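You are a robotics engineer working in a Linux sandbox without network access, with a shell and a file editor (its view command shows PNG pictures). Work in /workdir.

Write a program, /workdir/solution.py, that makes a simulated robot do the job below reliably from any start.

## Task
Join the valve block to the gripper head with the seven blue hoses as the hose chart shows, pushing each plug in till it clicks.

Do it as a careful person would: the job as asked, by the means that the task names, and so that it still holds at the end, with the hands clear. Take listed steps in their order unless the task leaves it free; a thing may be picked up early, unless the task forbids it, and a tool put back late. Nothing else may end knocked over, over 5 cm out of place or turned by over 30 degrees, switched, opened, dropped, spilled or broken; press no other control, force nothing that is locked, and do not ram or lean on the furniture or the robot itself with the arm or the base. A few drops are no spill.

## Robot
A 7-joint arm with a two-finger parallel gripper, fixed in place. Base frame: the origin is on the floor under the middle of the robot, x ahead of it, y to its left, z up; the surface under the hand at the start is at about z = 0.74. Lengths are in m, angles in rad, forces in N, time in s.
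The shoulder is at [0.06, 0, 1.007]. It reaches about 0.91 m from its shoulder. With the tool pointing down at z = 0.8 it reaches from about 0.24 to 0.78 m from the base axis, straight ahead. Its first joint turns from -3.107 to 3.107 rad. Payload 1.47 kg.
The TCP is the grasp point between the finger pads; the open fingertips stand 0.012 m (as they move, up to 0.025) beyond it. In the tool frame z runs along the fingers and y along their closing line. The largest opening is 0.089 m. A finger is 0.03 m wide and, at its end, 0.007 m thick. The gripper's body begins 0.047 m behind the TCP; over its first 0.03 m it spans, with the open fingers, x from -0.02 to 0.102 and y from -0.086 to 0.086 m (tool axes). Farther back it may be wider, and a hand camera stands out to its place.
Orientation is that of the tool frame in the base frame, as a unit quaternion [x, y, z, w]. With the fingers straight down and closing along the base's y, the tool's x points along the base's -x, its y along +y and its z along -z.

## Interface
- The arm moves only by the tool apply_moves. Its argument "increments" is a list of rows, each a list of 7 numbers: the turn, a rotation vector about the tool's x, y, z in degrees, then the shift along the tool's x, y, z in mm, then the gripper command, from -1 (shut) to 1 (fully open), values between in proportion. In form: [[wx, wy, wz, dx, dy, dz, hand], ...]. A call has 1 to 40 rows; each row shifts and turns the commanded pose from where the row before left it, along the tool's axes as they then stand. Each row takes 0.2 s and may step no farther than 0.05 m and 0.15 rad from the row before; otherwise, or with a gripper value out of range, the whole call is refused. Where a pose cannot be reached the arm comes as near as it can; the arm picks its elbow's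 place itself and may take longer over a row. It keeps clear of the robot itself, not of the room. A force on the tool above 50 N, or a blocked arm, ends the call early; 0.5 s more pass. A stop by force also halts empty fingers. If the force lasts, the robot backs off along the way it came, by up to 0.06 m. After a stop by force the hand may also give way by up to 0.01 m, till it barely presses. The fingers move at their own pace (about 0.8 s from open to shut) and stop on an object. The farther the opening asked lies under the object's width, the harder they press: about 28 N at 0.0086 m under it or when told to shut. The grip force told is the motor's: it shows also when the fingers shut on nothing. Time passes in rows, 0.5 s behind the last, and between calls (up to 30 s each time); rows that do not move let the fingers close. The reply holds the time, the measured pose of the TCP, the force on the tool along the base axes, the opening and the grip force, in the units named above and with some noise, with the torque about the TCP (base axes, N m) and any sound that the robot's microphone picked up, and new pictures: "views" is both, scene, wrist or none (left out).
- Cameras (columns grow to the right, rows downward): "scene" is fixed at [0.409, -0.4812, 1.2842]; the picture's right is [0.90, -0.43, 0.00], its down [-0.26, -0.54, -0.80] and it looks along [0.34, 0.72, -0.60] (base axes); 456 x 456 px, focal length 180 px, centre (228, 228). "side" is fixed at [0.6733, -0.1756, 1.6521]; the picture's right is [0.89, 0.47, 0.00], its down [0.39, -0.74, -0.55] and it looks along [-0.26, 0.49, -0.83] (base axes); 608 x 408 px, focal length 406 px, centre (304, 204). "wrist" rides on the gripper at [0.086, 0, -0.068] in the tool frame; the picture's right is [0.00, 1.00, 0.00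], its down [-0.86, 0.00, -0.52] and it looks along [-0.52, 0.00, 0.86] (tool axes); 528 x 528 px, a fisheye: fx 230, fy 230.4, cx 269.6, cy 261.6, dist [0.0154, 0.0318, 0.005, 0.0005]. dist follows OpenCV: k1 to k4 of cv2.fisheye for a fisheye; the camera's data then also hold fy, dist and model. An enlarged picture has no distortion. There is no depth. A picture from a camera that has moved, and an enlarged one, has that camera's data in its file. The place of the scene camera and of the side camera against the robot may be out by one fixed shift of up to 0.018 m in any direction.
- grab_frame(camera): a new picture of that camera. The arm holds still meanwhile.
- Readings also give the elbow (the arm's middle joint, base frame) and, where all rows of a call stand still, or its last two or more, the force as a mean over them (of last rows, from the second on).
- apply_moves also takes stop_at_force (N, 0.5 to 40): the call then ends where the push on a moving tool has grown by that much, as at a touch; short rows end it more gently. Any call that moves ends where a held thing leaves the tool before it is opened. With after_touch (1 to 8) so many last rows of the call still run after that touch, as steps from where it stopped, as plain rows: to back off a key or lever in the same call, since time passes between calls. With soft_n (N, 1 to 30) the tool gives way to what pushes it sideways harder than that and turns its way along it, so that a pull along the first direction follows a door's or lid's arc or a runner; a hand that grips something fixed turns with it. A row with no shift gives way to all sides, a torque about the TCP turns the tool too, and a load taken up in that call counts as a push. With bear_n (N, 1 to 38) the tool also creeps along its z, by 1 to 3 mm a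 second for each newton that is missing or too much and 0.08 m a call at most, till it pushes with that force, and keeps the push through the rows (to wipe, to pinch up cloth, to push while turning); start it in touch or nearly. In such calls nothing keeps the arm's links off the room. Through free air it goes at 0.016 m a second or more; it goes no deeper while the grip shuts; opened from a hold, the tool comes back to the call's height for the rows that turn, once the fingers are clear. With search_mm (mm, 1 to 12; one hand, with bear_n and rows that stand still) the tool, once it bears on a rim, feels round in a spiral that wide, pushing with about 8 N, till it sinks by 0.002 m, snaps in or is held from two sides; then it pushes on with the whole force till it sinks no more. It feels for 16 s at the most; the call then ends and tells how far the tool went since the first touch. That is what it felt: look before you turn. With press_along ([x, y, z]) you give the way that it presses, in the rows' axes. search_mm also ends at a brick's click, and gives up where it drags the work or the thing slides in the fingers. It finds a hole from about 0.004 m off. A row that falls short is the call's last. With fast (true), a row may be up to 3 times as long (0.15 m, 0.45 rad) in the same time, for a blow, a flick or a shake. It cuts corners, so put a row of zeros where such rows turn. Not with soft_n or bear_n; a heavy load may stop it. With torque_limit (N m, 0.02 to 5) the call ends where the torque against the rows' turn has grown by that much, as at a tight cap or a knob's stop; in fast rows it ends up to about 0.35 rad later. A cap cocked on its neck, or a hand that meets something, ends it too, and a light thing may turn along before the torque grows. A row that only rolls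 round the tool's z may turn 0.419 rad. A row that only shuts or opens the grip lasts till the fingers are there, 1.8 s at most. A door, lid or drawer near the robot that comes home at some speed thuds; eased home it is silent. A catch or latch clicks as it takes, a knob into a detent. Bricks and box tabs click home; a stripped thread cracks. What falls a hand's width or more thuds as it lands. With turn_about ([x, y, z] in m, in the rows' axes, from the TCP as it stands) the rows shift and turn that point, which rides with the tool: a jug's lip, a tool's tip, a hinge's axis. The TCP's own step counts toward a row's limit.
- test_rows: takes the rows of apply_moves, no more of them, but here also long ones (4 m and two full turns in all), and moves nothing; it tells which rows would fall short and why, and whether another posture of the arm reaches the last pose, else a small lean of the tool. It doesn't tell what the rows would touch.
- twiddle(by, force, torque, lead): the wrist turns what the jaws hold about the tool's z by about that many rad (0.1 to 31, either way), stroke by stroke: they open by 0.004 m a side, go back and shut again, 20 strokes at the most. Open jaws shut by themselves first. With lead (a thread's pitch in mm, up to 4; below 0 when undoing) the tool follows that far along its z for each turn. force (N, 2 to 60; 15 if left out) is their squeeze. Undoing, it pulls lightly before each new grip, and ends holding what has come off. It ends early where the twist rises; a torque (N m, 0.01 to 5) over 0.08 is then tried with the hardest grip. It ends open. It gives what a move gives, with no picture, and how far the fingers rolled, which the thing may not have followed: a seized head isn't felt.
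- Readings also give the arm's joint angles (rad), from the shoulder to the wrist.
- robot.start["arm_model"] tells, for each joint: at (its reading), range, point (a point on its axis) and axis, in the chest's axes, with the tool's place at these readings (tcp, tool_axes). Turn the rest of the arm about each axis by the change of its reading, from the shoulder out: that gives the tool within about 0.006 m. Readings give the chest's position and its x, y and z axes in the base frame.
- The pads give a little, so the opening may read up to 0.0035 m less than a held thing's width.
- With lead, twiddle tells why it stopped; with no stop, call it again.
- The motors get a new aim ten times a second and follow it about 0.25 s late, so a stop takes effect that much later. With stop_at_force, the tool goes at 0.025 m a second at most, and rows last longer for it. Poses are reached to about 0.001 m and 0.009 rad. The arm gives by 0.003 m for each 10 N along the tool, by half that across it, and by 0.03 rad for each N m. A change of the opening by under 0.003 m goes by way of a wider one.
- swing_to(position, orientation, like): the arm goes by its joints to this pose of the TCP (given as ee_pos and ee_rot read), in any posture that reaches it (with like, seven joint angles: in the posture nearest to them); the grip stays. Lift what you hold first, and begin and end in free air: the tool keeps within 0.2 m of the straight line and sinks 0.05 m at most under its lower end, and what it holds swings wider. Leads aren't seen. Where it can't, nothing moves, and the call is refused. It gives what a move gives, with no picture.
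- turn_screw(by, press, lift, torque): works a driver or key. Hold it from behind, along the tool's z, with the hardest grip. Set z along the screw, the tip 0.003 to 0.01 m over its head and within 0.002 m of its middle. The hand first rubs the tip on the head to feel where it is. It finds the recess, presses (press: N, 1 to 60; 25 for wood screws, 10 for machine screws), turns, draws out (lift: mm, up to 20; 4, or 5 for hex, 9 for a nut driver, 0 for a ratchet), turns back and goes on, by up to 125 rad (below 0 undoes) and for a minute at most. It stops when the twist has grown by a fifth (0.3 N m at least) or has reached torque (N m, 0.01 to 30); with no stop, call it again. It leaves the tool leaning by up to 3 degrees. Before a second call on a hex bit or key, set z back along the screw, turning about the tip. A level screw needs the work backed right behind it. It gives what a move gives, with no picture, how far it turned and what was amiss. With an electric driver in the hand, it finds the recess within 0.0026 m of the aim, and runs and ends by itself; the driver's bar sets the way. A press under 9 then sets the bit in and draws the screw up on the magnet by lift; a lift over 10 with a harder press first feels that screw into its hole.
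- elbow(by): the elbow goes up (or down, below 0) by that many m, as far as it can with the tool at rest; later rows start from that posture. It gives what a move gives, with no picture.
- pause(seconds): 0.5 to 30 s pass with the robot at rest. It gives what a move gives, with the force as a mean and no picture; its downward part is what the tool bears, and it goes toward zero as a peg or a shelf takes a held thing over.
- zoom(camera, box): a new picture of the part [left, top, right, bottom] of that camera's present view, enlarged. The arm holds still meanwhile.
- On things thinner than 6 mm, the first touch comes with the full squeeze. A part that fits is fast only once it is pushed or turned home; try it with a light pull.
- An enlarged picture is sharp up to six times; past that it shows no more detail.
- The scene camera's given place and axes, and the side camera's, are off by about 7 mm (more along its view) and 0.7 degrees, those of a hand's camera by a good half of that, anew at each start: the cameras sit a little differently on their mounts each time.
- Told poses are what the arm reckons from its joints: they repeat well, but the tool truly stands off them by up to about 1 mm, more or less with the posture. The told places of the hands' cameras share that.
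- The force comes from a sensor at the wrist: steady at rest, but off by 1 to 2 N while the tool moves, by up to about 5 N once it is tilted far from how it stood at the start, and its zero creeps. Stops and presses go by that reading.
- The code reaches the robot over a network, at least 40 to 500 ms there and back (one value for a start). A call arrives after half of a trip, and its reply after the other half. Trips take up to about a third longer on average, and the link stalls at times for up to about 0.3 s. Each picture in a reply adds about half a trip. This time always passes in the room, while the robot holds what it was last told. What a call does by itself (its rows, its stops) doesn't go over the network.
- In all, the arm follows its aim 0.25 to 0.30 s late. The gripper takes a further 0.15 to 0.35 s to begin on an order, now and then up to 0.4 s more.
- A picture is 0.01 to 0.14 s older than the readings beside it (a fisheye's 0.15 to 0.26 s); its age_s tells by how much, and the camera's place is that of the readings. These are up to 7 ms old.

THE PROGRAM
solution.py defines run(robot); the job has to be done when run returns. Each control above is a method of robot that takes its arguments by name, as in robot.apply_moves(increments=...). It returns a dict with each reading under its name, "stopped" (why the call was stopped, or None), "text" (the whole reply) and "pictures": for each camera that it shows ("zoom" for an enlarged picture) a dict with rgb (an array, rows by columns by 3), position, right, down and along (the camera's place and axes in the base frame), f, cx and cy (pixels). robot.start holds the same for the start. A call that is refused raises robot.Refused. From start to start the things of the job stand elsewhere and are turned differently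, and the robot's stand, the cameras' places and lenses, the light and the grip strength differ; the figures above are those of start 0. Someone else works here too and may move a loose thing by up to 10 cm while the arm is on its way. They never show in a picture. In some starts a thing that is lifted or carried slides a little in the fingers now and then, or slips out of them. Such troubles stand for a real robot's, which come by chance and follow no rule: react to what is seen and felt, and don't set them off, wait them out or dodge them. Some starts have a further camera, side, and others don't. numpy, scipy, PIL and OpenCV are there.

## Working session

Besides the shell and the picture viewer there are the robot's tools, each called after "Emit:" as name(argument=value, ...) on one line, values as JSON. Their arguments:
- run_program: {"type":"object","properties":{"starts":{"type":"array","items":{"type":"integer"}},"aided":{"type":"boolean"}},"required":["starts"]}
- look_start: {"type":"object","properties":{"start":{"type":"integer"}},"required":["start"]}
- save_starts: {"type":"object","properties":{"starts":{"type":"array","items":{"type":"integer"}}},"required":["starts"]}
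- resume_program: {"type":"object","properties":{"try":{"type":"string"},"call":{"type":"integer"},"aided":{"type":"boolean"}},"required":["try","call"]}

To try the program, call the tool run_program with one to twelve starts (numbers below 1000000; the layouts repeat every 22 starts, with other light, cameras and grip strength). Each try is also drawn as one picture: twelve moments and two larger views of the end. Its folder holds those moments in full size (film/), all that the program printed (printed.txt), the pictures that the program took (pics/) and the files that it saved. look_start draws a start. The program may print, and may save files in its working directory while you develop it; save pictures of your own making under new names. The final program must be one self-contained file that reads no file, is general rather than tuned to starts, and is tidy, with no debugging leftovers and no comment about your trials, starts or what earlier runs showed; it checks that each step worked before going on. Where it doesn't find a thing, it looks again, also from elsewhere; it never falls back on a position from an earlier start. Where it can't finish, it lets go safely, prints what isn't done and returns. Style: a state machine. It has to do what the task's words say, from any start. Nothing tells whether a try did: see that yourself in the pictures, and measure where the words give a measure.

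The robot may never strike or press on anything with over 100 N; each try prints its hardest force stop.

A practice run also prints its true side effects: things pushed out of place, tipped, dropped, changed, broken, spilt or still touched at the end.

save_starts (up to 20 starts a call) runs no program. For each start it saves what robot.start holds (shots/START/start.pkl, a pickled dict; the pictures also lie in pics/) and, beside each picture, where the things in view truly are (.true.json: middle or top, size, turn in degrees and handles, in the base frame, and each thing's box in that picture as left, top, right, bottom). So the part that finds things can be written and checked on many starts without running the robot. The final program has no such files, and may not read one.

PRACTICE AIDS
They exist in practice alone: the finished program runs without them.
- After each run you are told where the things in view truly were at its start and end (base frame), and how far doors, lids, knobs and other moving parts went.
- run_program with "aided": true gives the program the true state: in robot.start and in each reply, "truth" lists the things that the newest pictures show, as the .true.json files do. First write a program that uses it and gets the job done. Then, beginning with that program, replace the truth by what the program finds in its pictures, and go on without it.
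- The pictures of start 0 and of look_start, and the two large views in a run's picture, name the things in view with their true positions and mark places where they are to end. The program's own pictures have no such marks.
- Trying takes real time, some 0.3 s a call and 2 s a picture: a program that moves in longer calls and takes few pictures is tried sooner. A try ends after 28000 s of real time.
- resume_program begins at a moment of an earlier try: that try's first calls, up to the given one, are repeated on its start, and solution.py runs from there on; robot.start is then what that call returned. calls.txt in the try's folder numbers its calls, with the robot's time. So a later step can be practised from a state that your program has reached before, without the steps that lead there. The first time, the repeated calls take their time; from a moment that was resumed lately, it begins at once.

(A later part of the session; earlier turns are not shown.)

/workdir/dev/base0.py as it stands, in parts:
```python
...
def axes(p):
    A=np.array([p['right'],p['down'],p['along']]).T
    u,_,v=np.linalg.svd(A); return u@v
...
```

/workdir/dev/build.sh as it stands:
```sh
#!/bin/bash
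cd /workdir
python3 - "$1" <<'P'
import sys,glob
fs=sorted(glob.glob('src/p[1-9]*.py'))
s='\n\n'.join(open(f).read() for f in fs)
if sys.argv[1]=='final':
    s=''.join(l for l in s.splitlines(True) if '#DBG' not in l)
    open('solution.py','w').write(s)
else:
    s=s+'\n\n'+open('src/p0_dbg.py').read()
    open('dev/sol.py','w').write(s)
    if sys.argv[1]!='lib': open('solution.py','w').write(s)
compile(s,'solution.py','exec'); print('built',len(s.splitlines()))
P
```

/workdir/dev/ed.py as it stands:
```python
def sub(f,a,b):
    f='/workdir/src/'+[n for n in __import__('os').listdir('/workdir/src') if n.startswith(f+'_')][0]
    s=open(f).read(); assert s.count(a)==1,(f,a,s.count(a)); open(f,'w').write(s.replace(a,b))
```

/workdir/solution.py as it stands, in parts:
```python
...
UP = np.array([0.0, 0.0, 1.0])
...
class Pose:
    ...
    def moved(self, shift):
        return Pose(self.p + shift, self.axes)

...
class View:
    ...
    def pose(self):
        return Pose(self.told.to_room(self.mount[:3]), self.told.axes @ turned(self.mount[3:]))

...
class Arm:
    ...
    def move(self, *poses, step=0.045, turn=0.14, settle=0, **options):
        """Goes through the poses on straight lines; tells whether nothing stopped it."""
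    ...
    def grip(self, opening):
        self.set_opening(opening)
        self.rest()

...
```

```bash
cd /workdir && cat dev/pr.py; python3 dev/pr.py '027*' | tail -40; cat dev/s.sh
```

```text
import sys,re,glob
for f in sorted(glob.glob('/workdir/runs/%s/log.txt'%sys.argv[1])):
    print('\n==',f[14:-8],end='')
    for l in open(f):
        if 'pressed SPOIL' in l: print('\n'+l.split('SPOIL')[1].strip().replace('true pitch','p').replace('-0.0','0'),end=': ')
        elif ' pressed ' in l:
            w=l.split(); v=re.search(r'\[([^]]*)\]',l)[1].split()
            if w[2]!='ease' and (w[2]!='pull' or 1): print('%s%s%.0f'%(w[2].replace('rock0.','r').replace('rock-0.','r-').replace('search','| S').replace('after','a').replace('pull','u'),'*' if w[3]=='True' else ':',float(v[0])),end=' ')
        elif 'TROUBLE' in l: print('T(%s)'%l.split('TROUBLE')[1].strip()[4:22],end=' ')
        elif 'take_in_port' in l: print('TIP',end=' ')

== 027_start1000| S*1 r00*1 give*1 u*1 | S*1 r00*2 give*2 u*2 | S*1 r00*1 give*1 u*1 | S*0 r00*1 give*1 u*0 | S*1 r00*1 give*1 u*1 | S:-2 r00*0 give*1 u*0 | S*0 r00*0 give*0 u*0 | S:-2 r00*2 give*2 u*1 | S*0 r00*0 give*0 u*0 | S*1 r00*1 give*1 u*1 | S*1 r00*1 give*1 u*1 | S*1 r00*1 give*2 u*1 | S*1 r00*1 give*1 u*1 | S*1 r00*2 give*2 u*1 
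== 027_start1027| S*0 r00*1 give*1 u*1 | S*0 r00*0 give*0 u*0 | S*1 r00*1 give*1 u*1 | S*0 r00*0 give*1 u*1 | S*1 r00*1 give*1 u*1 | S*1 r00*1 give*1 u*1 | S*1 r00*1 give*1 u*1 | S:-2 r00*1 give*1 u*1 | S*1 r00*1 give*1 u*1 | S*1 r00*1 give*1 u*1 | S*0 r00*1 give*1 u*1 | S*0 r00*0 give*0 u*0 | S*-0 r00*-0 give*0 u*0 | S*1 r00*1 give*1 u*1 
== 027_start990| S*1 r00*1 give*1 u*1 | S*1 r00*1 give*1 u*1 | S*1 r00*1 give*1 u*1 | S*1 r00*1 give*1 u*1 | S*2 r00*3 give*3 u*3 | S*1 r00*1 give*2 u*2 | S*2 r00*2 give*2 u*2 | S*1 r00*1 give*1 u*1 T(fingers met someth) | S*1 r00*1 give*1 u*1 | S*1 r00*1 give*2 u*2 | S*1 r00*1 give*1 u*1 | S*1 r00*1 give*1 u*1 | S*1 r00*1 give*1 u*1 | S:-2 r00*1 give*1 u*1 
== 027_start991| S*1 r00*2 give*2 u*2 | S*1 r00*1 give*1 u*1 | S*2 r00*2 give*2 u*2 | S*1 r00*2 give*2 u*2 | S*1 r00*2 give*2 u*2 | S*1 r00*2 give*2 u*2 | S*1 r00*1 give*1 u*1 | S*1 r00*2 give*1 u*1 | S*2 r00*2 give*2 u*2 | S:-3 r00:-3 give:-3 r08*1 give*1 u*1 | S*2 r00*2 give*2 u*2 | S*2 r00*2 give*2 u*2 | S*2 r00*2 give*2 u*2 | S*2 r00*2 give*2 u*2 
== 027_start992| S*2 r00*2 give*2 u*2 | S*2 r00*2 give*2 u*2 | S*2 r00*2 give*2 u*2 | S*2 r00*2 give*2 u*2 | S*1 r00*2 give*2 u*2 | S*1 r00*2 give*2 u*2 | S*1 r00*1 give*1 u*1 | S*1 r00*1 give*1 u*1 | S*1 r00*1 give*1 u*1 | S*0 r00*1 give*1 u*1 | S*1 r00*1 give*1 u*1 | S*1 r00*2 give*2 u*1 | S:-0 r00*2 give*2 u*2 | S:-0 r00:0 give*3 r00*3 give*3 u*2 
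== 027_start993| S*0 r00*1 give*1 u*1 | S*1 r00*1 give*1 u*1 | S*1 r00*1 give*1 u*1 | S*1 r00*1 give*1 u*1 | S*0 r00*1 give*1 u*1 | S*1 r00*2 give*2 u*1 | S:-2 r00*1 give*1 u*1 | S*1 r00*2 give*2 u*1 | S*1 r00*1 give*1 u*1 | S*1 r00*2 give*2 u*2 T(fingers did not ge) T(fingers did not ge) T(fingers did not ge) | S*2 r00*2 give*2 u*2 | S*1 r00*2 give*2 u*2 | S*1 r00*1 give*2 u*2 | S*1 r00*1 give*1 u*1 
== 027_start994| S*1 r00*2 give*2 u*2 | S:-1 r00*2 give*2 u*2 | S*-0 r00*2 give*2 u*2 | S*1 r00*2 give*2 u*2 | S*1 r00*2 give*2 u*1 | S*1 r00*1 give*1 u*1 | S*0 r00*1 give*1 u*1 | S*3 r00*4 give*4 u*4 | S*3 r00*3 give*4 u*4 | S*1 r00*2 give*2 u*2 | S*2 r00*2 give*2 u*3 | S*2 r00*2 give*2 u*2 T(plug cannot be pus) | S*2 r00*2 give*2 u*2 | S:-3 r00:-3 give:-2 r08:-2 give:-1 give:-1 r15:4 give:4 give:4 r00:4 give:4 T(plug is not betwee) TIP | S*1 r00*1 give*1 u*1 
== 027_start995| S*2 r00*2 give*2 u*2 | S*2 r00*2 give*2 u*2 | S*1 r00*1 give*1 u*1 | S*1 r00*2 give*2 u*2 | S*2 r00*2 give*2 u*2 | S*1 r00*2 give*2 u*1 | S*1 r00*1 give*1 u*1 | S*1 r00*1 give*1 u*1 | S*1 r00*2 give*2 u*2 | S*2 r00*2 give*2 u*2 | S*1 r00*2 give*2 u*2 | S*2 r00*2 give*2 u*2 | S*1 r00*2 give*2 u*2 | S*2 r00*2 give*2 u*2 
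== 027_start996| S*1 r00*1 give*1 u*1 | S*1 r00*2 give*2 u*2 | S*1 r00*1 give*1 u*1 | S*1 r00*1 give*1 u*1 | S*0 r00*0 give*0 u*0 | S*0 r00*0 give*0 u*0 | S*0 r00*0 give*0 u*0 | S*-1 r00*-1 give*-1 u*-1 | S*-1 r00*-1 give*-0 u*-1 | S:-7 r00:-7 give:-7 r08:-5 give:-5 r-08*-1 give*-0 u*-1 | S*0 r00*0 give*0 u*0 | S*0 r00*0 give*0 u*0 | S*0 r00*0 give*0 u*0 | S*1 r00*2 give*2 u*2 
== 027_start997| S*1 r00*1 give*2 u*1 | S*1 r00*2 give*2 u*2 | S*1 r00*2 give*2 u*2 | S*2 r00*2 give*2 u*2 | S*1 r00*1 give*1 u*1 | S*2 r00*2 give*2 u*2 | S*2 r00*2 give*2 u*2 | S*4 r00*4 give*4 u*4 T(plug cannot be pus) | S*1 r00*2 give*2 u*2 | S*2 r00*2 give*2 u*2 | S*2 r00*2 give*2 u*2 | S*1 r00*1 give*1 u*1 | S*1 r00*1 give*2 u*1 T(fingers did not ge) T(fingers did not ge) | S*1 r00*1 give*1 u*1 
== 027_start998| S*1 r00*2 give*2 u*2 | S*1 r00*1 give*1 u*1 | S*1 r00*2 give*2 u*2 | S*1 r00*2 give*2 u*2 | S*2 r00*2 give*2 u*2 | S*2 r00*2 give*2 u*2 | S*2 r00*2 give*2 u*2 | S*2 r00*2 give*2 u*2 | S*2 r00*2 give*2 u*2 | S:-5 r00:-5 give:-5 r08:-2 give:-2 r-08*1 give*1 u*1 | S*1 r00*1 give*1 u*1 | S*1 r00*2 give*2 u*2 | S*1 r00*1 give*1 u*1 | S*1 r00*1 give*1 u*1 
== 027_start999| S*1 r00*1 give*1 u*1 | S*1 r00*1 give*1 u*1 | S*1 r00*2 give*2 u*2 | S*-0 r00*0 give*0 u*0 | S*1 r00*1 give*1 u*1 | S*1 r00*2 give*2 u*2 | S*1 r00*1 give*1 u*1 | S*2 r00*2 give*2 u*2 | S*2 r00*2 give*2 u*2 T(plug is not betwee) | S*1 r00*2 give*2 u*2 | S*1 r00*1 give*2 u*1 | S*1 r00*1 give*2 u*2 | S*1 r00*1 give*1 u*1 | S*1 r00*1 give*1 u*1 #!/bin/bash
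# compact summary of the irregular events of runs
for d in "$@"; do echo "== $d  $(tail -1 $d/log.txt | cut -c1-40) | $(grep CHECKPOINT $d/log.txt | tail -1)"
awk '/WANT/{w=$3} /STATE (rake|shift_by_hose|shift_by_plug)/{printf "%s:%s ", w, $3} /TROUBLE/{$1="";$2=""; printf "\n  %s:TROUBLE%s\n", w, $0} /fell short|refused/{printf "%s:SHORT ", w} /pressed (26|32)/{printf "%s:P%s ", w,$3}  /plugs [0-9]+ [0-9]+ /{if ($3+$4!=14) printf "[%s+%s] ", $3,$4} END{print ""}' $d/log.txt | sed 's/shift_by_//g'
grep HOSE $d/log.txt | awk '{s=$(NF-2)+0; if (m==""||s<m) m=s} END{print "  min sure", m}'
done
```

```bash
cd /workdir/dev && python3 - <<'E'
from ed import sub
sub('p9','''        arm.move(grip.pose.moved(0.018 * UP))
''','''        arm.move(grip.pose.moved(0.018 * UP), stop_at_force=8)
''')
sub('p9','''    @staticmethod
    def best_now(grips):
        return min(grips, key=lambda grip: grip.cost, default=None)
''','''    def best_now(self, grips):
        """The cheapest grip for which the hand, low beside the blocks, need not turn round."""
        ahead = self.arm.pose.axes[:, 0]
        return min((grip for grip in grips if grip.pose.axes[:, 0] @ ahead > 0.7),
                   key=lambda grip: grip.cost, default=None)
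''')
sub('p9','''  #DBG
    def draw_out(self):''','''  #DBG
    #DBG
    def draw_out(self):''')
E
cd /workdir; dev/build.sh final; grep -n "DBG\|log(\|dump(" solution.py; awk 'length>120' solution.py | wc -l; wc -l solution.py; python3 -m pyflakes solution.py 2>&1 | head; sed -n '/def rock/,/def take_in_port/p' solution.py
```

```text
built 2034
916:        self.costs = -np.log(np.maximum(odds * np.outer(share, share), 1e-30))
934:                + 0.5 * np.log(turn_spread * aside_spread / 2e-9)
0
2034 solution.py
python3.13: No module named pyflakes
    def rock(self, push, angle):
        """Bears on the plug while the hand tilts about its nipple and back."""
        arm = self.arm
        nipple = self.held.to_room([BODY_FRONT + 0.007, 0, 0])
        rocked = Pose.placing(nipple, arm.pose.to_room(nipple),
                              turned(angle * np.cross(unit(push), UP)) @ arm.pose.axes)
        if angle >= 0 or self.bench.clearance(rocked, 2 * PLUG_RADIUS) > 0:
            arm.press(push, arm.rows([rocked, arm.pose], 0.01, 0.02) + arm.still_rows(4))

    def draw_out(self):
        arm = self.arm
        arm.move(arm.pose.moved((self.depth() - 0.025) * self.bench.inward), step=0.005)
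        self.check_width()
        arm.move(self.before_port(0.075), step=0.02, settle=1)

    def take_in_port(self):
```

```bash
cd /workdir && grep -h "passed its limit" runs/0{15,16,17,18,19,20,27}*/log.txt | cut -c1-200; grep -l "passed its limit" runs/*/log.txt
```

```text
 1930    . 1070.6000 [0.3479 0.4651 0.7988] F [11.5 -2.6  0.4] w 0.0140 [ 0.4  0.4  0.5  2.2 -0.4  0.2 -0.3]   stopped in row 12: the force on the tool passed its limit at 51 N (the
 2081    . 1168.6000 [ 0.2061 -0.6427  0.8224] F [ 0.1 -1.3 -1.4] w 0.0059 [-0.9  0.9 -0.7  1.4  0.7  1.  -2.6]   stopped in row 5: the force on the tool passed its limit at 50 N (the 
 1239    . 805.4000 [ 0.5427 -0.4835  0.8019] F [-0.2  1.2 -0.5] w 0.0260 [-0.9  0.9  0.1  1.2 -0.1  1.  -1.9]   stopped in row 8: the force on the tool passed its limit at 60 N (the 
runs/014_start42/log.txt
runs/016_start15/log.txt
runs/016_start24/log.txt
runs/027_start997/log.txt
```

```bash
cd /workdir && for f in runs/016_start15/log.txt runs/016_start24/log.txt runs/014_start42/log.txt; do echo == $f; grep -B12 -A3 "passed its limit" $f | grep -v DUMP| cut -c1-170; done
```

```text
== runs/016_start15/log.txt
 1896 STATE take
 1899    . 1057.1000 [0.3895 0.4353 0.8699] F [-0.6 -0.4  0.4] w 0.0365 [ 0.8  0.2  0.2  2.1 -0.3  0.5  0.6]   
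 1900    . 1058.8000 [0.3888 0.435  0.8149] F [-0.29 -0.62  0.07] w 0.0365 [ 0.9  0.3  0.1  2.2 -0.3  0.4  0.6]   
 1903 hover fit 0.5788 [-0.0005 -0.0002 -0.0022] [ 0.2654 -2.7709]
 1903 grip 4.4836 0.0260 [19.939  0.   ] 0.0013
 1906    . 1062.3000 [0.3889 0.435  0.8151] F [-0.4  -0.9   0.38] w 0.0265 [ 0.9  0.3  0.1  2.2 -0.3  0.4  0.6]   
 1907    . 1063.3000 [0.4061 0.4463 0.7883] F [-1.  -0.8  1.6] w 0.0265 [ 0.9  0.4 -0.   2.1 -0.4  0.3  0.7]   
 1908    . 1064.8000 [0.4058 0.4464 0.7693] F [-0.8 -1.2  0.8] w 0.0265 [ 1.   0.5 -0.1  2.1 -0.4  0.2  0.8]   
 1911    . 1066.2000 [0.4057 0.4462 0.7691] F [-0.81 -1.12  0.75] w 0.0140 [ 0.9  0.5 -0.   2.1 -0.4  0.2  0.7]   
 1911 STATE lay_down
 1912 lay down [-0.2938  0.19    0.007 ] 83.3368 0.0101
 1930    . 1070.6000 [0.3479 0.4651 0.7988] F [11.5 -2.6  0.4] w 0.0140 [ 0.4  0.4  0.5  2.2 -0.4  0.2 -0.3]   stopped in row 12: the force on the tool passed its limit a
 1930 TROUBLE the arm was stopped on its way
 1930 STATE recover
 1941    . 1073.3000 [0.3528 0.4643 0.7989] F [ 1.74 -1.48  0.02] w 0.0219 [ 0.4  0.4  0.5  2.2 -0.4  0.2 -0.3]   
== runs/016_start24/log.txt
 2071 STATE shift_by_plug
 2073    . 1159.4000 [ 0.1921 -0.6674  0.8732] F [ 1.   0.8 -0.7] w 0.0355 [-1.   0.9 -0.7  1.2  0.6  1.2 -2.6]   
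 2074    . 1160.9000 [ 0.1884 -0.6662  0.8115] F [ 0.08  0.66 -1.38] w 0.0355 [-1.   0.9 -0.7  1.3  0.7  1.1 -2.7]   
 2075 hover fit 0.9255 [ 0.0006 -0.0013  0.0009] [ 0.3049 -1.5166]
 2076 grip 0.9443 0.0180 [0.2728 7.    ] 0.0013
 2077    . 1163.1000 [ 0.1887 -0.6665  0.8116] F [ 0.13  0.8  -1.36] w 0.0178 [-1.   0.9 -0.7  1.3  0.7  1.1 -2.7]   
 2077    . 1164.2000 [ 0.1902 -0.6682  0.7864] F [ 0.2  0.8 -1.1] w 0.0178 [-1.   1.  -0.6  1.3  0.7  1.  -2.7]   
 2078    . 1165.6000 [ 0.1896 -0.6677  0.7683] F [-0.1  0.9 -1.1] w 0.0178 [-1.   1.  -0.6  1.3  0.7  1.  -2.7]   
 2078    . 1166.9000 [ 0.1896 -0.6676  0.7682] F [ 0.08  0.95 -1.23] w 0.0059 [-1.   1.  -0.6  1.3  0.7  1.  -2.7]   
 2078 STATE lay_down
 2079 lay down [0.2973 0.08   0.007 ] -92.6554 0.0243
 2081    . 1168.6000 [ 0.2061 -0.6427  0.8224] F [ 0.1 -1.3 -1.4] w 0.0059 [-0.9  0.9 -0.7  1.4  0.7  1.  -2.6]   stopped in row 5: the force on the tool passed its limit
 2081 TROUBLE the arm was stopped on its way
 2081 STATE recover
 2082    . 1169.6000 [ 0.2054 -0.6423  0.8221] F [-0.4  0.5 -0.9] w 0.0059 [-0.9  0.9 -0.7  1.4  0.7  1.  -2.6]   stopped in row 1: the force on the tool changed by as mu
== runs/014_start42/log.txt
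  779   HOSE 4 (0.255 0.032  -71) len 0.508 cost 0.6 sure 14.0 alone 8.1
  779   HOSE 5 (0.236 0.228 -125) len 0.511 cost 0.1 sure 22.9 alone 16.9
  779   HOSE 6 (0.372 0.066  -77) len 0.510 cost 0.1 sure 20.8 alone 14.8
  779   HOSE 7 (0.395 0.176  -83) len 0.510 cost 0.1 sure 22.5 alone 15.4
  779 STATE choose
  779 WANT A [ 0.0625 -0.0025  0.007 ] 6.9380
  779 shift [ 0.0625 -0.0025  0.007 ] [('shift_by_plug', None), ('shift_by_hose', np.float64(4.37)), ('rake', np.float64(1.9))]
  779 STATE rake
  783    . 421.8000 [ 0.4387 -0.3509  0.8703] F [ 0.  -0.5  0.4] w 0.0000 [-0.8  0.2 -0.1  2.2 -2.4 -0.1  0.7]   
  784    . 423.0000 [ 0.4379 -0.3521  0.8296] F [-0.31 -0.58  0.06] w 0.0000 [-1.1  0.3  0.2  2.2 -2.6  0.   0.9]   
  787    . 424.2000 [ 0.4537 -0.365   0.7977] F [-24.9  20.4  25.9] w 0.0000 [-1.1  0.4  0.3  2.1 -2.6  0.1  0.9]   
  790    . 425.2000 [ 0.4525 -0.3647  0.7986] F [-8.7  5.  11.7] w 0.0000 [-1.1  0.4  0.3  2.1 -2.6  0.1  0.9] snap  stopped in row 1: the force on the tool changed by as
  795    . 426.5000 [ 0.4534 -0.3651  0.7936] F [-10.5   6.3  14.9] w 0.0000 [-1.1  0.4  0.3  2.1 -2.6  0.1  0.9]   stopped in row 1: the force on the tool passed its lim
  797    . 427.5000 [ 0.4525 -0.3641  0.7973] F [-5.1  3.1  9.5] w 0.0000 [-1.1  0.4  0.3  2.1 -2.6  0.1  0.9]   stopped in row 1: the force on the tool changed by as muc
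  797 set down at 0.0303 [-5.1  3.1  9.5]
  797 TROUBLE the fingers met something
--
  923   HOSE 3 (0.256 0.153  -87) len 0.511 cost 0.2 sure 19.6 alone 13.6
  923   HOSE 4 (0.251 0.032  -76) len 0.507 cost 0.4 sure 14.9 alone 8.9
  923   HOSE 5 (0.236 0.227 -126) len 0.511 cost 0.1 sure 22.8 alone 16.8
  923   HOSE 6 (0.372 0.066  -77) len 0.510 cost 0.1 sure 22.2 alone 16.2
  923   HOSE 7 (0.394 0.176  -83) len 0.509 cost 0.1 sure 23.8 alone 17.8
  923 STATE choose
  923 WANT A [ 0.0629 -0.0037  0.007 ] 12.9468
  924 shift [ 0.0629 -0.0037  0.007 ] [('shift_by_plug', None), ('shift_by_hose', np.float64(4.29)), ('rake', np.float64(2.61))]
  924 STATE rake
  927    . 509.1000 [ 0.4369 -0.3524  0.8702] F [ 0.2 -0.1  0.7] w 0.0000 [-0.9  0.1  0.3  2.6  0.5 -0.3  1.2]   
  927    . 510.3000 [ 0.4378 -0.3533  0.8289] F [ 0.18 -0.48  0.44] w 0.0000 [-1.   0.3  0.3  2.6  0.4 -0.4  1.3]   
  929    . 511.5000 [ 0.4522 -0.3679  0.7967] F [-26.4  24.9  24.7] w 0.0000 [-1.   0.4  0.3  2.5  0.3 -0.5  1.2]   
  931    . 512.5000 [ 0.4508 -0.3673  0.7988] F [-8.7  6.5 10.6] w 0.0000 [-1.   0.4  0.3  2.5  0.3 -0.5  1.3]   stopped in row 1: the force on the tool passed its limit 
  934    . 513.5000 [ 0.4513 -0.3673  0.7951] F [-9.1  6.8 13. ] w 0.0000 [-1.   0.4  0.3  2.5  0.3 -0.5  1.3]   stopped in row 1: the force on the tool passed its limit 
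  936    . 514.5000 [ 0.4503 -0.3668  0.7988] F [-6.   3.8  8.6] w 0.0000 [-1.   0.4  0.3  2.5  0.3 -0.5  1.3]   stopped in row 1: the force on the tool changed by as muc
  936 set down at 0.0316 [-6.   3.8  8.6]
  936 TROUBLE the fingers met something
--
 1035 STATE shift_by_hose
 1037    . 574.0000 [ 0.4304 -0.3369  0.8701] F [-0.5 -0.1 -0.4] w 0.0101 [-0.1  0.3 -0.7  2.1  0.2  0.9 -2.8]   
 1038    . 575.4000 [ 0.43   -0.3352  0.795 ] F [ 0.19  0.21 -0.34] w 0.0101 [-0.2  0.4 -0.6  2.1  0.4  0.7 -2.9]   
 1040 hose offset -0.0008 0.4058
 1041    . 576.3000 [ 0.4294 -0.337   0.7771] F [0.  0.3 0.3] w 0.0101 [-0.2  0.5 -0.6  2.1  0.4  0.7 -2.9]   
 1042    . 577.4000 [ 0.4296 -0.3353  0.7667] F [0.2 0.3 0.3] w 0.0101 [-0.2  0.5 -0.5  2.1  0.4  0.6 -3. ]   
 1044    . 578.6000 [ 0.4291 -0.3366  0.7655] F [0.2 0.4 0.5] w 0.0101 [-0.2  0.5 -0.5  2.1  0.4  0.7 -3. ]   stopped in row 1: the force on the tool changed by as much a
 1044 set down at 0.0004 [0.2 0.4 0.5]
 1045    . 579.5000 [ 0.4301 -0.3359  0.7656] F [0.1 0.4 0.1] w 0.0101 [-0.2  0.5 -0.5  2.1  0.4  0.6 -3. ]   
 1047    . 580.7000 [ 0.4302 -0.3359  0.7658] F [0.39 0.36 0.29] w 0.0029 [-0.2  0.5 -0.5  2.1  0.4  0.6 -3. ]   
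 1047 STATE lay_down
 1047 lay down [0.1282 0.26   0.007 ] -108.7510 0.0923
 1056    . 583.1000 [ 0.4167 -0.3114  0.8396] F [ 0.6  0.2 -0.4] w 0.0029 [-0.   0.2 -0.7  2.2  0.2  0.7 -2.4] pop  stopped in row 8: the force on the tool passed its lim
 1056 TROUBLE the arm was stopped on its way
 1056 STATE recover
 1059    . 584.3000 [ 0.4164 -0.3109  0.8394] F [0.09 0.44 0.04] w 0.0108 [-0.   0.2 -0.7  2.2  0.2  0.7 -2.4]   
```

```bash
cd /workdir && cp solution.py tmp/final_028.py && rm -rf tmp/src_028 && cp -r src tmp/src_028 && python3 -c "import ast;ast.parse(open('solution.py').read());import solution"
```

```text
(no output)
```

Emit:
run_program(starts=[2000,2001,2002,2003,2004,2005,2006,2007,2008,2009,2010])

```text
start 2000: the program ran to its end; ended at 939 s after 585 calls; force stops 0; side effects: none; picture: runs/028_start2000/film.png
truly, at the start (base frame, m): blue air hose middle [0.289, -0.299, 0.743]; hose plug middle [0.451, -0.085, 0.747], turned -54.0 degrees; hose plug middle [0.122, -0.515, 0.747], turned 141.0 degrees; blue air hose middle [0.395, -0.167, 0.745]; hose plug middle [0.59, 0.017, 0.747], turned -34.0 degrees; hose plug middle [0.2, -0.35, 0.747], turned 155.0 degrees; blue air hose middle [0.334, -0.361, 0.745]; hose plug middle [0.276, -0.168, 0.746], turned 70.0 degrees; hose plug middle [0.214, -0.588, 0.747], turned 149.0 degrees; blue air hose middle [0.481, -0.124, 0.744]; hose plug middle [0.63, 0.103, 0.747], turned -44.0 degrees; hose plug middle [0.328, -0.347, 0.747], turned 134.0 degrees; blue air hose middle [0.4, -0.245, 0.743]; hose plug middle [0.574, -0.033, 0.747], turned -37.0 degrees; hose plug middle [0.222, -0.452, 0.747], turned 140.0 degrees; blue air hose middle [0.533, -0.283, 0.743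]
truly, at the end (base frame, m): blue air hose middle [0.379, -0.314, 0.761]; hose plug middle [0.561, -0.313, 0.788], turned -135.0 degrees; hose plug middle [0.377, -0.497, 0.788], turned -135.0 degrees; blue air hose middle [0.428, -0.274, 0.761]; hose plug middle [0.618, -0.257, 0.788], turned -135.0 degrees; hose plug middle [0.406, -0.469, 0.788], turned -135.0 degrees; blue air hose middle [0.385, -0.353, 0.761]; hose plug middle [0.589, -0.285, 0.788], turned -135.0 degrees; hose plug middle [0.321, -0.554, 0.788], turned -136.0 degrees; blue air hose middle [0.519, -0.228, 0.767]; hose plug middle [0.731, -0.144, 0.788], turned -135.0 degrees; hose plug middle [0.434, -0.44, 0.788], turned -136.0 degrees; blue air hose middle [0.435, -0.315, 0.765]; hose plug middle [0.646, -0.228, 0.788], turned -135.0 degrees; hose plug middle [0.349, -0.525, 0.788], turned -135.0 degrees; blue air hose middle [0.517, -0.215, 0.762]
Chart: 1-C, 2-A, 3-B, 4-F, 5-D, 6-G, 7-E
All seven hoses are joined as the chart shows; every plug held a light pull.

start 2001: the program ran to its end; ended at 842 s after 627 calls; force stops 0; side effects: none; picture: runs/028_start2001/film.png
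truly, at the start (base frame, m): blue air hose middle [0.465, 0.098, 0.743]; hose plug middle [0.663, 0.287, 0.747], turned -46.0 degrees; hose plug middle [0.266, -0.09, 0.747], turned 134.0 degrees; blue air hose middle [0.466, 0.04, 0.743]; hose plug middle [0.667, 0.225, 0.747], turned -48.0 degrees; hose plug middle [0.263, -0.144, 0.747], turned 132.0 degrees; blue air hose middle [0.438, -0.035, 0.743]; hose plug middle [0.632, 0.157, 0.747], turned -45.0 degrees; hose plug middle [0.243, -0.227, 0.747], turned 135.0 degrees; blue air hose middle [0.629, 0.027, 0.744]; hose plug middle [0.853, 0.181, 0.747], turned -54.0 degrees; hose plug middle [0.398, -0.119, 0.747], turned 123.0 degrees; blue air hose middle [0.6, -0.018, 0.743]; hose plug middle [0.754, 0.208, 0.747], turned -36.0 degrees; hose plug middle [0.448, -0.245, 0.747], turned 147.0 degrees; blue air hose middle [0.556, -0.165, 0.743]
truly, at the end (base frame, m): blue air hose middle [0.488, -0.083, 0.766]; hose plug middle [0.688, -0.045, 0.788], turned -135.0 degrees; hose plug middle [0.476, -0.257, 0.788], turned -135.0 degrees; blue air hose middle [0.457, -0.128, 0.77]; hose plug middle [0.66, -0.073, 0.788], turned -135.0 degrees; hose plug middle [0.391, -0.341, 0.788], turned -136.0 degrees; blue air hose middle [0.443, -0.11, 0.761]; hose plug middle [0.632, -0.101, 0.788], turned -135.0 degrees; hose plug middle [0.448, -0.285, 0.788], turned -135.0 degrees; blue air hose middle [0.592, -0.017, 0.77]; hose plug middle [0.801, 0.069, 0.788], turned -135.0 degrees; hose plug middle [0.505, -0.228, 0.788], turned -136.0 degrees; blue air hose middle [0.583, 0.022, 0.761]; hose plug middle [0.773, 0.041, 0.788], turned -135.0 degrees; hose plug middle [0.561, -0.172, 0.788], turned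 -135.0 degrees; blue air hose middle [0.51, -0.107, 0.761]
Chart: 1-C, 2-A, 3-B, 4-F, 5-D, 6-G, 7-E
All seven hoses are joined as the chart shows; every plug held a light pull.

start 2002: the program ran to its end; ended at 1011 s after 647 calls; force stops 0; side effects: none; picture: runs/028_start2002/film.png
truly, at the start (base frame, m): blue air hose middle [0.395, 0.197, 0.743]; hose plug middle [0.2, 0.389, 0.747], turned 45.0 degrees; hose plug middle [0.589, 0.004, 0.747], turned -135.0 degrees; blue air hose middle [0.313, 0.329, 0.743]; hose plug middle [0.116, 0.519, 0.747], turned 46.0 degrees; hose plug middle [0.509, 0.139, 0.747], turned -134.0 degrees; blue air hose middle [0.46, 0.235, 0.743]; hose plug middle [0.271, 0.432, 0.747], turned 44.0 degrees; hose plug middle [0.648, 0.036, 0.747], turned -136.0 degrees; blue air hose middle [0.458, 0.441, 0.743]; hose plug middle [0.275, 0.644, 0.747], turned 37.0 degrees; hose plug middle [0.648, 0.244, 0.747], turned -136.0 degrees; blue air hose middle [0.506, 0.285, 0.743]; hose plug middle [0.312, 0.479, 0.747], turned 45.0 degrees; hose plug middle [0.698, 0.09, 0.747], turned -135.0 degrees; blue air hose middle [0.566, 0.351, 0.744]
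truly, at the end (base frame, m): blue air hose middle [0.544, 0.232, 0.763]; hose plug middle [0.526, 0.42, 0.788], turned -45.0 degrees; hose plug middle [0.709, 0.236, 0.788], turned -45.0 degrees; blue air hose middle [0.402, 0.371, 0.761]; hose plug middle [0.384, 0.561, 0.788], turned -45.0 degrees; hose plug middle [0.596, 0.349, 0.788], turned -45.0 degrees; blue air hose middle [0.554, 0.244, 0.766]; hose plug middle [0.497, 0.448, 0.788], turned -45.0 degrees; hose plug middle [0.766, 0.179, 0.788], turned -46.0 degrees; blue air hose middle [0.441, 0.379, 0.765]; hose plug middle [0.356, 0.589, 0.788], turned -45.0 degrees; hose plug middle [0.653, 0.292, 0.788], turned -46.0 degrees; blue air hose middle [0.524, 0.293, 0.77]; hose plug middle [0.441, 0.504, 0.788], turned -45.0 degrees; hose plug middle [0.738, 0.208, 0.788], turned -45.0 degrees; blue air hose middle [0.463, 0.342, 0.758]
Chart: 1-C, 2-A, 3-B, 4-F, 5-D, 6-G, 7-E
Trying anew: the fingers met something
All seven hoses are joined as the chart shows; every plug held a light pull.

start 2003: the program ran to its end; ended at 858 s after 604 calls; force stops 0; side effects: none; picture: runs/028_start2003/film.png
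truly, at the start (base frame, m): blue air hose middle [0.257, -0.263, 0.743]; hose plug middle [0.441, -0.06, 0.747], turned -42.0 degrees; hose plug middle [0.073, -0.465, 0.747], turned 138.0 degrees; blue air hose middle [0.403, -0.159, 0.743]; hose plug middle [0.589, 0.042, 0.747], turned -43.0 degrees; hose plug middle [0.216, -0.358, 0.747], turned 137.0 degrees; blue air hose middle [0.293, -0.327, 0.743]; hose plug middle [0.477, -0.125, 0.747], turned -42.0 degrees; hose plug middle [0.108, -0.528, 0.747], turned 138.0 degrees; blue air hose middle [0.577, -0.263, 0.743]; hose plug middle [0.756, -0.056, 0.747], turned -41.0 degrees; hose plug middle [0.397, -0.468, 0.747], turned 139.0 degrees; blue air hose middle [0.4, -0.257, 0.743]; hose plug middle [0.572, -0.044, 0.747], turned -39.0 degrees; hose plug middle [0.228, -0.469, 0.747], turned 141.0 degrees; blue air hose middle [0.483, -0.317, 0.744]
truly, at the end (base frame, m): blue air hose middle [0.341, -0.352, 0.762]; hose plug middle [0.526, -0.349, 0.788], turned -135.0 degrees; hose plug middle [0.342, -0.533, 0.788], turned -135.0 degrees; blue air hose middle [0.445, -0.256, 0.762]; hose plug middle [0.639, -0.235, 0.788], turned -135.0 degrees; hose plug middle [0.427, -0.448, 0.788], turned -135.0 degrees; blue air hose middle [0.347, -0.381, 0.765]; hose plug middle [0.554, -0.32, 0.788], turned -135.0 degrees; hose plug middle [0.285, -0.589, 0.788], turned -136.0 degrees; blue air hose middle [0.49, -0.269, 0.759]; hose plug middle [0.695, -0.179, 0.788], turned -135.0 degrees; hose plug middle [0.399, -0.476, 0.788], turned -136.0 degrees; blue air hose middle [0.393, -0.31, 0.76]; hose plug middle [0.582, -0.292, 0.788], turned -135.0 degrees; hose plug middle [0.37, -0.504, 0.788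], turned -135.0 degrees; blue air hose middle [0.478, -0.224, 0.759]
Chart: 1-C, 2-A, 3-B, 4-F, 5-D, 6-G, 7-E
All seven hoses are joined as the chart shows; every plug held a light pull.

start 2004: the program ran to its end; ended at 837 s after 572 calls; force stops 0; side effects: none; picture: runs/028_start2004/film.png
truly, at the start (base frame, m): blue air hose middle [0.247, -0.263, 0.743]; hose plug middle [0.436, -0.065, 0.747], turned -44.0 degrees; hose plug middle [0.053, -0.456, 0.747], turned 135.0 degrees; blue air hose middle [0.347, -0.19, 0.743]; hose plug middle [0.518, 0.023, 0.747], turned -38.0 degrees; hose plug middle [0.177, -0.404, 0.747], turned 144.0 degrees; blue air hose middle [0.293, -0.319, 0.743]; hose plug middle [0.478, -0.117, 0.747], turned -43.0 degrees; hose plug middle [0.106, -0.519, 0.747], turned 137.0 degrees; blue air hose middle [0.386, -0.273, 0.743]; hose plug middle [0.569, -0.07, 0.747], turned -42.0 degrees; hose plug middle [0.201, -0.475, 0.747], turned 138.0 degrees; blue air hose middle [0.348, -0.355, 0.743]; hose plug middle [0.539, -0.159, 0.747], turned -44.0 degrees; hose plug middle [0.158, -0.552, 0.747], turned 136.0 degrees; blue air hose middle [0.501, -0.302, 0.744]
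truly, at the end (base frame, m): blue air hose middle [0.407, -0.294, 0.764]; hose plug middle [0.604, -0.271, 0.788], turned -135.0 degrees; hose plug middle [0.392, -0.483, 0.788], turned -135.0 degrees; blue air hose middle [0.362, -0.34, 0.763]; hose plug middle [0.547, -0.327, 0.788], turned -135.0 degrees; hose plug middle [0.335, -0.54, 0.788], turned -136.0 degrees; blue air hose middle [0.309, -0.384, 0.76]; hose plug middle [0.491, -0.384, 0.788], turned -135.0 degrees; hose plug middle [0.307, -0.568, 0.788], turned -135.0 degrees; blue air hose middle [0.435, -0.27, 0.759]; hose plug middle [0.632, -0.243, 0.788], turned -135.0 degrees; hose plug middle [0.42, -0.454, 0.788], turned -135.0 degrees; blue air hose middle [0.316, -0.417, 0.761]; hose plug middle [0.519, -0.356, 0.788], turned -135.0 degrees; hose plug middle [0.25, -0.624, 0.788], turned -136.0 degrees; blue air hose middle [0.453, -0.304, 0.763]
Chart: 1-C, 2-A, 3-B, 4-F, 5-D, 6-G, 7-E
All seven hoses are joined as the chart shows; every plug held a light pull.

start 2005: the program ran to its end; ended at 980 s after 801 calls; force stops 0; side effects: none; picture: runs/028_start2005/film.png
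truly, at the start (base frame, m): blue air hose middle [0.322, -0.124, 0.743]; hose plug middle [0.325, 0.149, 0.747], turned -1.0 degrees; hose plug middle [0.318, -0.398, 0.747], turned 179.0 degrees; blue air hose middle [0.344, 0.006, 0.743]; hose plug middle [0.344, 0.28, 0.747], turned 0.0 degrees; hose plug middle [0.344, -0.267, 0.747], turned 180.0 degrees; blue air hose middle [0.383, -0.06, 0.743]; hose plug middle [0.394, 0.213, 0.747], turned -3.0 degrees; hose plug middle [0.369, -0.333, 0.747], turned 177.0 degrees; blue air hose middle [0.358, 0.029, 0.745]; hose plug middle [0.302, 0.296, 0.747], turned 12.0 degrees; hose plug middle [0.403, -0.24, 0.747], turned -171.0 degrees; blue air hose middle [0.518, 0.081, 0.743]; hose plug middle [0.448, 0.343, 0.747], turned 15.0 degrees; hose plug middle [0.565, -0.185, 0.747], turned -163.0 degrees; blue air hose middle [0.484, 0.072, 0.744]
truly, at the end (base frame, m): blue air hose middle [0.454, -0.062, 0.763]; hose plug middle [0.568, 0.105, 0.788], turned -90.0 degrees; hose plug middle [0.568, -0.195, 0.788], turned -90.0 degrees; blue air hose middle [0.465, -0.114, 0.767]; hose plug middle [0.568, 0.065, 0.788], turned -90.0 degrees; hose plug middle [0.568, -0.315, 0.788], turned -91.0 degrees; blue air hose middle [0.443, -0.117, 0.76]; hose plug middle [0.568, 0.025, 0.788], turned -90.0 degrees; hose plug middle [0.568, -0.235, 0.788], turned -90.0 degrees; blue air hose middle [0.456, 0.015, 0.762]; hose plug middle [0.568, 0.185, 0.788], turned -90.0 degrees; hose plug middle [0.568, -0.115, 0.788], turned -90.0 degrees; blue air hose middle [0.486, 0.055, 0.761]; hose plug middle [0.568, 0.265, 0.788], turned -90.0 degrees; hose plug middle [0.568, -0.155, 0.788], turned -90.0 degrees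; blue air hose middle [0.447, 0.076, 0.759]
Chart: 1-C, 2-A, 3-B, 4-F, 5-D, 6-G, 7-E
Trying anew: the fingers did not get round the plug
Trying anew: the fingers did not get round the plug
Trying anew: the fingers did not get round the plug
Trying anew: the fingers did not get round the plug
Trying anew: the fingers did not get round the plug
Trying anew: the fingers did not get round the plug
Trying anew: the fingers did not get round the plug
Trying anew: the fingers did not get round the plug
All seven hoses are joined as the chart shows; every plug held a light pull.

start 2006: the program ran to its end; ended at 767 s after 579 calls; force stops 0; side effects: none; picture: runs/028_start2006/film.png
truly, at the start (base frame, m): blue air hose middle [0.184, -0.429, 0.743]; hose plug middle [0.372, -0.231, 0.747], turned -44.0 degrees; hose plug middle [-0.007, -0.624, 0.747], turned 138.0 degrees; blue air hose middle [0.291, -0.352, 0.746]; hose plug middle [0.447, -0.136, 0.747], turned -44.0 degrees; hose plug middle [0.257, -0.599, 0.747], turned -152.0 degrees; blue air hose middle [0.225, -0.462, 0.743]; hose plug middle [0.416, -0.265, 0.747], turned -44.0 degrees; hose plug middle [0.034, -0.657, 0.747], turned 136.0 degrees; blue air hose middle [0.394, -0.41, 0.743]; hose plug middle [0.617, -0.254, 0.747], turned -47.0 degrees; hose plug middle [0.155, -0.538, 0.747], turned 107.0 degrees; blue air hose middle [0.24, -0.394, 0.743]; hose plug middle [0.421, -0.189, 0.747], turned -42.0 degrees; hose plug middle [0.057, -0.598, 0.747], turned 138.0 degrees; blue air hose middle [0.397, -0.433, 0.744]
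truly, at the end (base frame, m): blue air hose middle [0.275, -0.511, 0.764]; hose plug middle [0.476, -0.469, 0.788], turned -135.0 degrees; hose plug middle [0.264, -0.681, 0.788], turned -135.0 degrees; blue air hose middle [0.379, -0.44, 0.775]; hose plug middle [0.589, -0.356, 0.788], turned -135.0 degrees; hose plug middle [0.293, -0.653, 0.788], turned -136.0 degrees; blue air hose middle [0.231, -0.535, 0.759]; hose plug middle [0.42, -0.525, 0.788], turned -135.0 degrees; hose plug middle [0.236, -0.709, 0.788], turned -135.0 degrees; blue air hose middle [0.318, -0.541, 0.76]; hose plug middle [0.505, -0.441, 0.788], turned -135.0 degrees; hose plug middle [0.208, -0.738, 0.788], turned -136.0 degrees; blue air hose middle [0.245, -0.553, 0.768]; hose plug middle [0.448, -0.497, 0.788], turned -135.0 degrees; hose plug middle [0.18, -0.766, 0.788], turned -135.0 degrees; blue air hose middle [0.365, -0.412, 0.76]
Chart: 1-C, 2-A, 3-B, 4-F, 5-D, 6-G, 7-E
All seven hoses are joined as the chart shows; every plug held a light pull.

start 2007: the program ran to its end; ended at 1033 s after 645 calls; force stops 0; side effects: none; picture: runs/028_start2007/film.png
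truly, at the start (base frame, m): blue air hose middle [0.352, 0.016, 0.743]; hose plug middle [0.345, 0.289, 0.747], turned 1.0 degrees; hose plug middle [0.358, -0.258, 0.747], turned -179.0 degrees; blue air hose middle [0.405, 0.187, 0.743]; hose plug middle [0.414, 0.461, 0.747], turned -2.0 degrees; hose plug middle [0.394, -0.086, 0.747], turned 178.0 degrees; blue air hose middle [0.42, 0.062, 0.743]; hose plug middle [0.433, 0.335, 0.747], turned -3.0 degrees; hose plug middle [0.406, -0.211, 0.747], turned 177.0 degrees; blue air hose middle [0.469, 0.1, 0.743]; hose plug middle [0.477, 0.373, 0.747], turned -2.0 degrees; hose plug middle [0.46, -0.173, 0.747], turned 178.0 degrees; blue air hose middle [0.605, -0.028, 0.743]; hose plug middle [0.595, 0.245, 0.747], turned 2.0 degrees; hose plug middle [0.616, -0.302, 0.747], turned -178.0 degrees; blue air hose middle [0.569, 0.154, 0.744]
truly, at the end (base frame, m): blue air hose middle [0.497, -0.026, 0.763]; hose plug middle [0.618, 0.125, 0.788], turned -90.0 degrees; hose plug middle [0.618, -0.135, 0.788], turned -90.0 degrees; blue air hose middle [0.497, 0.175, 0.761]; hose plug middle [0.618, 0.325, 0.788], turned -90.0 degrees; hose plug middle [0.618, 0.025, 0.788], turned -90.0 degrees; blue air hose middle [0.513, -0.02, 0.768]; hose plug middle [0.618, 0.165, 0.788], turned -90.0 degrees; hose plug middle [0.618, -0.215, 0.788], turned -91.0 degrees; blue air hose middle [0.531, 0.034, 0.768]; hose plug middle [0.618, 0.245, 0.788], turned -90.0 degrees; hose plug middle [0.618, -0.175, 0.788], turned -90.0 degrees; blue air hose middle [0.5, 0.044, 0.756]; hose plug middle [0.618, 0.205, 0.788], turned -90.0 degrees; hose plug middle [0.618, -0.095, 0.788], turned -90.0 degrees; blue air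 hose middle [0.53, 0.153, 0.765]
Chart: 1-C, 2-A, 3-B, 4-F, 5-D, 6-G, 7-E
All seven hoses are joined as the chart shows; every plug held a light pull.

start 2008: the program ran to its end; ended at 1001 s after 696 calls; force stops 0; side effects: none; picture: runs/028_start2008/film.png
truly, at the start (base frame, m): blue air hose middle [0.521, 0.064, 0.743]; hose plug middle [0.291, 0.212, 0.747], turned 53.0 degrees; hose plug middle [0.754, -0.078, 0.747], turned -122.0 degrees; blue air hose middle [0.333, 0.254, 0.745]; hose plug middle [0.183, 0.482, 0.747], turned 37.0 degrees; hose plug middle [0.509, 0.048, 0.747], turned -130.0 degrees; blue air hose middle [0.51, 0.116, 0.745]; hose plug middle [0.46, 0.105, 0.747], turned -123.0 degrees; hose plug middle [0.682, -0.057, 0.747], turned -140.0 degrees; blue air hose middle [0.359, 0.248, 0.744]; hose plug middle [0.145, 0.416, 0.747], turned 49.0 degrees; hose plug middle [0.587, 0.097, 0.747], turned -125.0 degrees; blue air hose middle [0.577, 0.23, 0.743]; hose plug middle [0.412, 0.444, 0.747], turned 50.0 degrees; hose plug middle [0.742, 0.012, 0.747], turned -142.0 degrees; blue air hose middle [0.469, 0.35, 0.744]
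truly, at the end (base frame, m): blue air hose middle [0.555, 0.171, 0.773]; hose plug middle [0.498, 0.377, 0.788], turned -45.0 degrees; hose plug middle [0.766, 0.108, 0.788], turned -45.0 degrees; blue air hose middle [0.405, 0.297, 0.765]; hose plug middle [0.384, 0.49, 0.788], turned 135.0 degrees; hose plug middle [0.596, 0.278, 0.788], turned 135.0 degrees; blue air hose middle [0.53, 0.167, 0.764]; hose plug middle [0.526, 0.349, 0.788], turned -45.0 degrees; hose plug middle [0.71, 0.165, 0.788], turned 135.0 degrees; blue air hose middle [0.521, 0.222, 0.777]; hose plug middle [0.441, 0.434, 0.788], turned -45.0 degrees; hose plug middle [0.738, 0.137, 0.788], turned -46.0 degrees; blue air hose middle [0.501, 0.206, 0.758]; hose plug middle [0.469, 0.405, 0.788], turned -45.0 degrees; hose plug middle [0.681, 0.193, 0.788], turned -45.0 degrees; blue air hose middle [0.442, 0.309, 0.766]
Chart: 1-C, 2-A, 3-B, 4-F, 5-D, 6-G, 7-E
All seven hoses are joined as the chart shows; every plug held a light pull.

start 2009: the program ran to its end; ended at 781 s after 595 calls; force stops 0; side effects: none; picture: runs/028_start2009/film.png
truly, at the start (base frame, m): blue air hose middle [0.32, -0.145, 0.743]; hose plug middle [0.318, 0.128, 0.747], turned 0.0 degrees; hose plug middle [0.321, -0.419, 0.747], turned -180.0 degrees; blue air hose middle [0.303, -0.045, 0.743]; hose plug middle [0.301, 0.228, 0.747], turned 0.0 degrees; hose plug middle [0.303, -0.319, 0.747], turned -180.0 degrees; blue air hose middle [0.395, -0.18, 0.743]; hose plug middle [0.413, 0.093, 0.747], turned -8.0 degrees; hose plug middle [0.391, -0.453, 0.747], turned 180.0 degrees; blue air hose middle [0.376, -0.103, 0.743]; hose plug middle [0.393, 0.17, 0.747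], turned -4.0 degrees; hose plug middle [0.356, -0.375, 0.747], turned 176.0 degrees; blue air hose middle [0.564, -0.263, 0.743]; hose plug middle [0.568, 0.011, 0.747], turned -3.0 degrees; hose plug middle [0.58, -0.535, 0.747], turned -175.0 degrees; blue air hose middle [0.494, -0.056, 0.744]
truly, at the end (base frame, m): blue air hose middle [0.479, -0.164, 0.774]; hose plug middle [0.568, 0.045, 0.788], turned -90.0 degrees; hose plug middle [0.568, -0.375, 0.788], turned -91.0 degrees; blue air hose middle [0.446, -0.023, 0.762]; hose plug middle [0.568, 0.125, 0.788], turned -90.0 degrees; hose plug middle [0.568, -0.175, 0.788], turned -91.0 degrees; blue air hose middle [0.447, -0.152, 0.76]; hose plug middle [0.568, 0.005, 0.788], turned -90.0 degrees; hose plug middle [0.568, -0.295, 0.788], turned -90.0 degrees; blue air hose middle [0.441, -0.202, 0.76]; hose plug middle [0.568, -0.075, 0.788], turned -90.0 degrees; hose plug middle [0.568, -0.335, 0.788], turned -90.0 degrees; blue air hose middle [0.47, -0.223, 0.759]; hose plug middle [0.568, -0.035, 0.788], turned -88.0 degrees; hose plug middle [0.568, -0.415, 0.788], turned -90.0 degrees; blue air hose middle [0.48, -0.048, 0.765]
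Chart: 1-C, 2-A, 3-B, 4-F, 5-D, 6-G, 7-E
All seven hoses are joined as the chart shows; every plug held a light pull.

start 2010: the program ran to its end; ended at 1020 s after 672 calls; force stops 0; side effects: none; picture: runs/028_start2010/film.png
truly, at the start (base frame, m): blue air hose middle [0.275, 0.225, 0.743]; hose plug middle [0.08, 0.418, 0.747], turned 45.0 degrees; hose plug middle [0.468, 0.032, 0.747], turned -135.0 degrees; blue air hose middle [0.25, 0.305, 0.743]; hose plug middle [0.048, 0.489, 0.747], turned 47.0 degrees; hose plug middle [0.451, 0.119, 0.747], turned -133.0 degrees; blue air hose middle [0.336, 0.289, 0.743]; hose plug middle [0.136, 0.476, 0.747], turned 47.0 degrees; hose plug middle [0.535, 0.101, 0.747], turned -133.0 degrees; blue air hose middle [0.23, 0.494, 0.744]; hose plug middle [0.084, 0.721, 0.747], turned 39.0 degrees; hose plug middle [0.395, 0.284, 0.747], turned -127.0 degrees; blue air hose middle [0.301, 0.345, 0.743]; hose plug middle [0.097, 0.528, 0.747], turned 48.0 degrees; hose plug middle [0.504, 0.163, 0.747], turned -132.0 degrees; blue air hose middle [0.256, 0.493, 0.743]
truly, at the end (base frame, m): blue air hose middle [0.39, 0.305, 0.759]; hose plug middle [0.384, 0.49, 0.788], turned -45.0 degrees; hose plug middle [0.568, 0.306, 0.788], turned -45.0 degrees; blue air hose middle [0.415, 0.312, 0.769]; hose plug middle [0.356, 0.519, 0.788], turned -45.0 degrees; hose plug middle [0.625, 0.25, 0.788], turned -46.0 degrees; blue air hose middle [0.383, 0.365, 0.773]; hose plug middle [0.3, 0.575, 0.788], turned -45.0 degrees; hose plug middle [0.596, 0.278, 0.788], turned -45.0 degrees; blue air hose middle [0.325, 0.412, 0.759]; hose plug middle [0.271, 0.603, 0.788], turned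 -45.0 degrees; hose plug middle [0.483, 0.391, 0.788], turned -42.0 degrees; blue air hose middle [0.351, 0.353, 0.759]; hose plug middle [0.328, 0.547, 0.788], turned -45.0 degrees; hose plug middle [0.54, 0.335, 0.788], turned -45.0 degrees; blue air hose middle [0.299, 0.453, 0.764]
Chart: 1-C, 2-A, 3-B, 4-F, 5-D, 6-G, 7-E
All seven hoses are joined as the chart shows; every plug held a light pull.
```

```bash
cd /workdir; ls runs/028_start2005 runs/028_start2005/film; grep -n -i "stop" runs/028_start2005/calls.txt | head -5 | cut -c1-300; head -5 runs/028_start2005/calls.txt | cut -c1-300
```

```text
runs/028_start2005:
calls.txt
film
film.png
pics
printed.txt
solution.py

runs/028_start2005/film:
00_0s.png
01_40s.png
02_78s.png
03_117s.png
04_170s.png
05_243s.png
06_305s.png
07_420s.png
08_577s.png
09_721s.png
10_842s.png
11_980s.png
1 4.0 s swing_to
2 4.8 s apply_moves
3 4.9 s grab_frame
4 6.0 s apply_moves
5 6.1 s zoom
```

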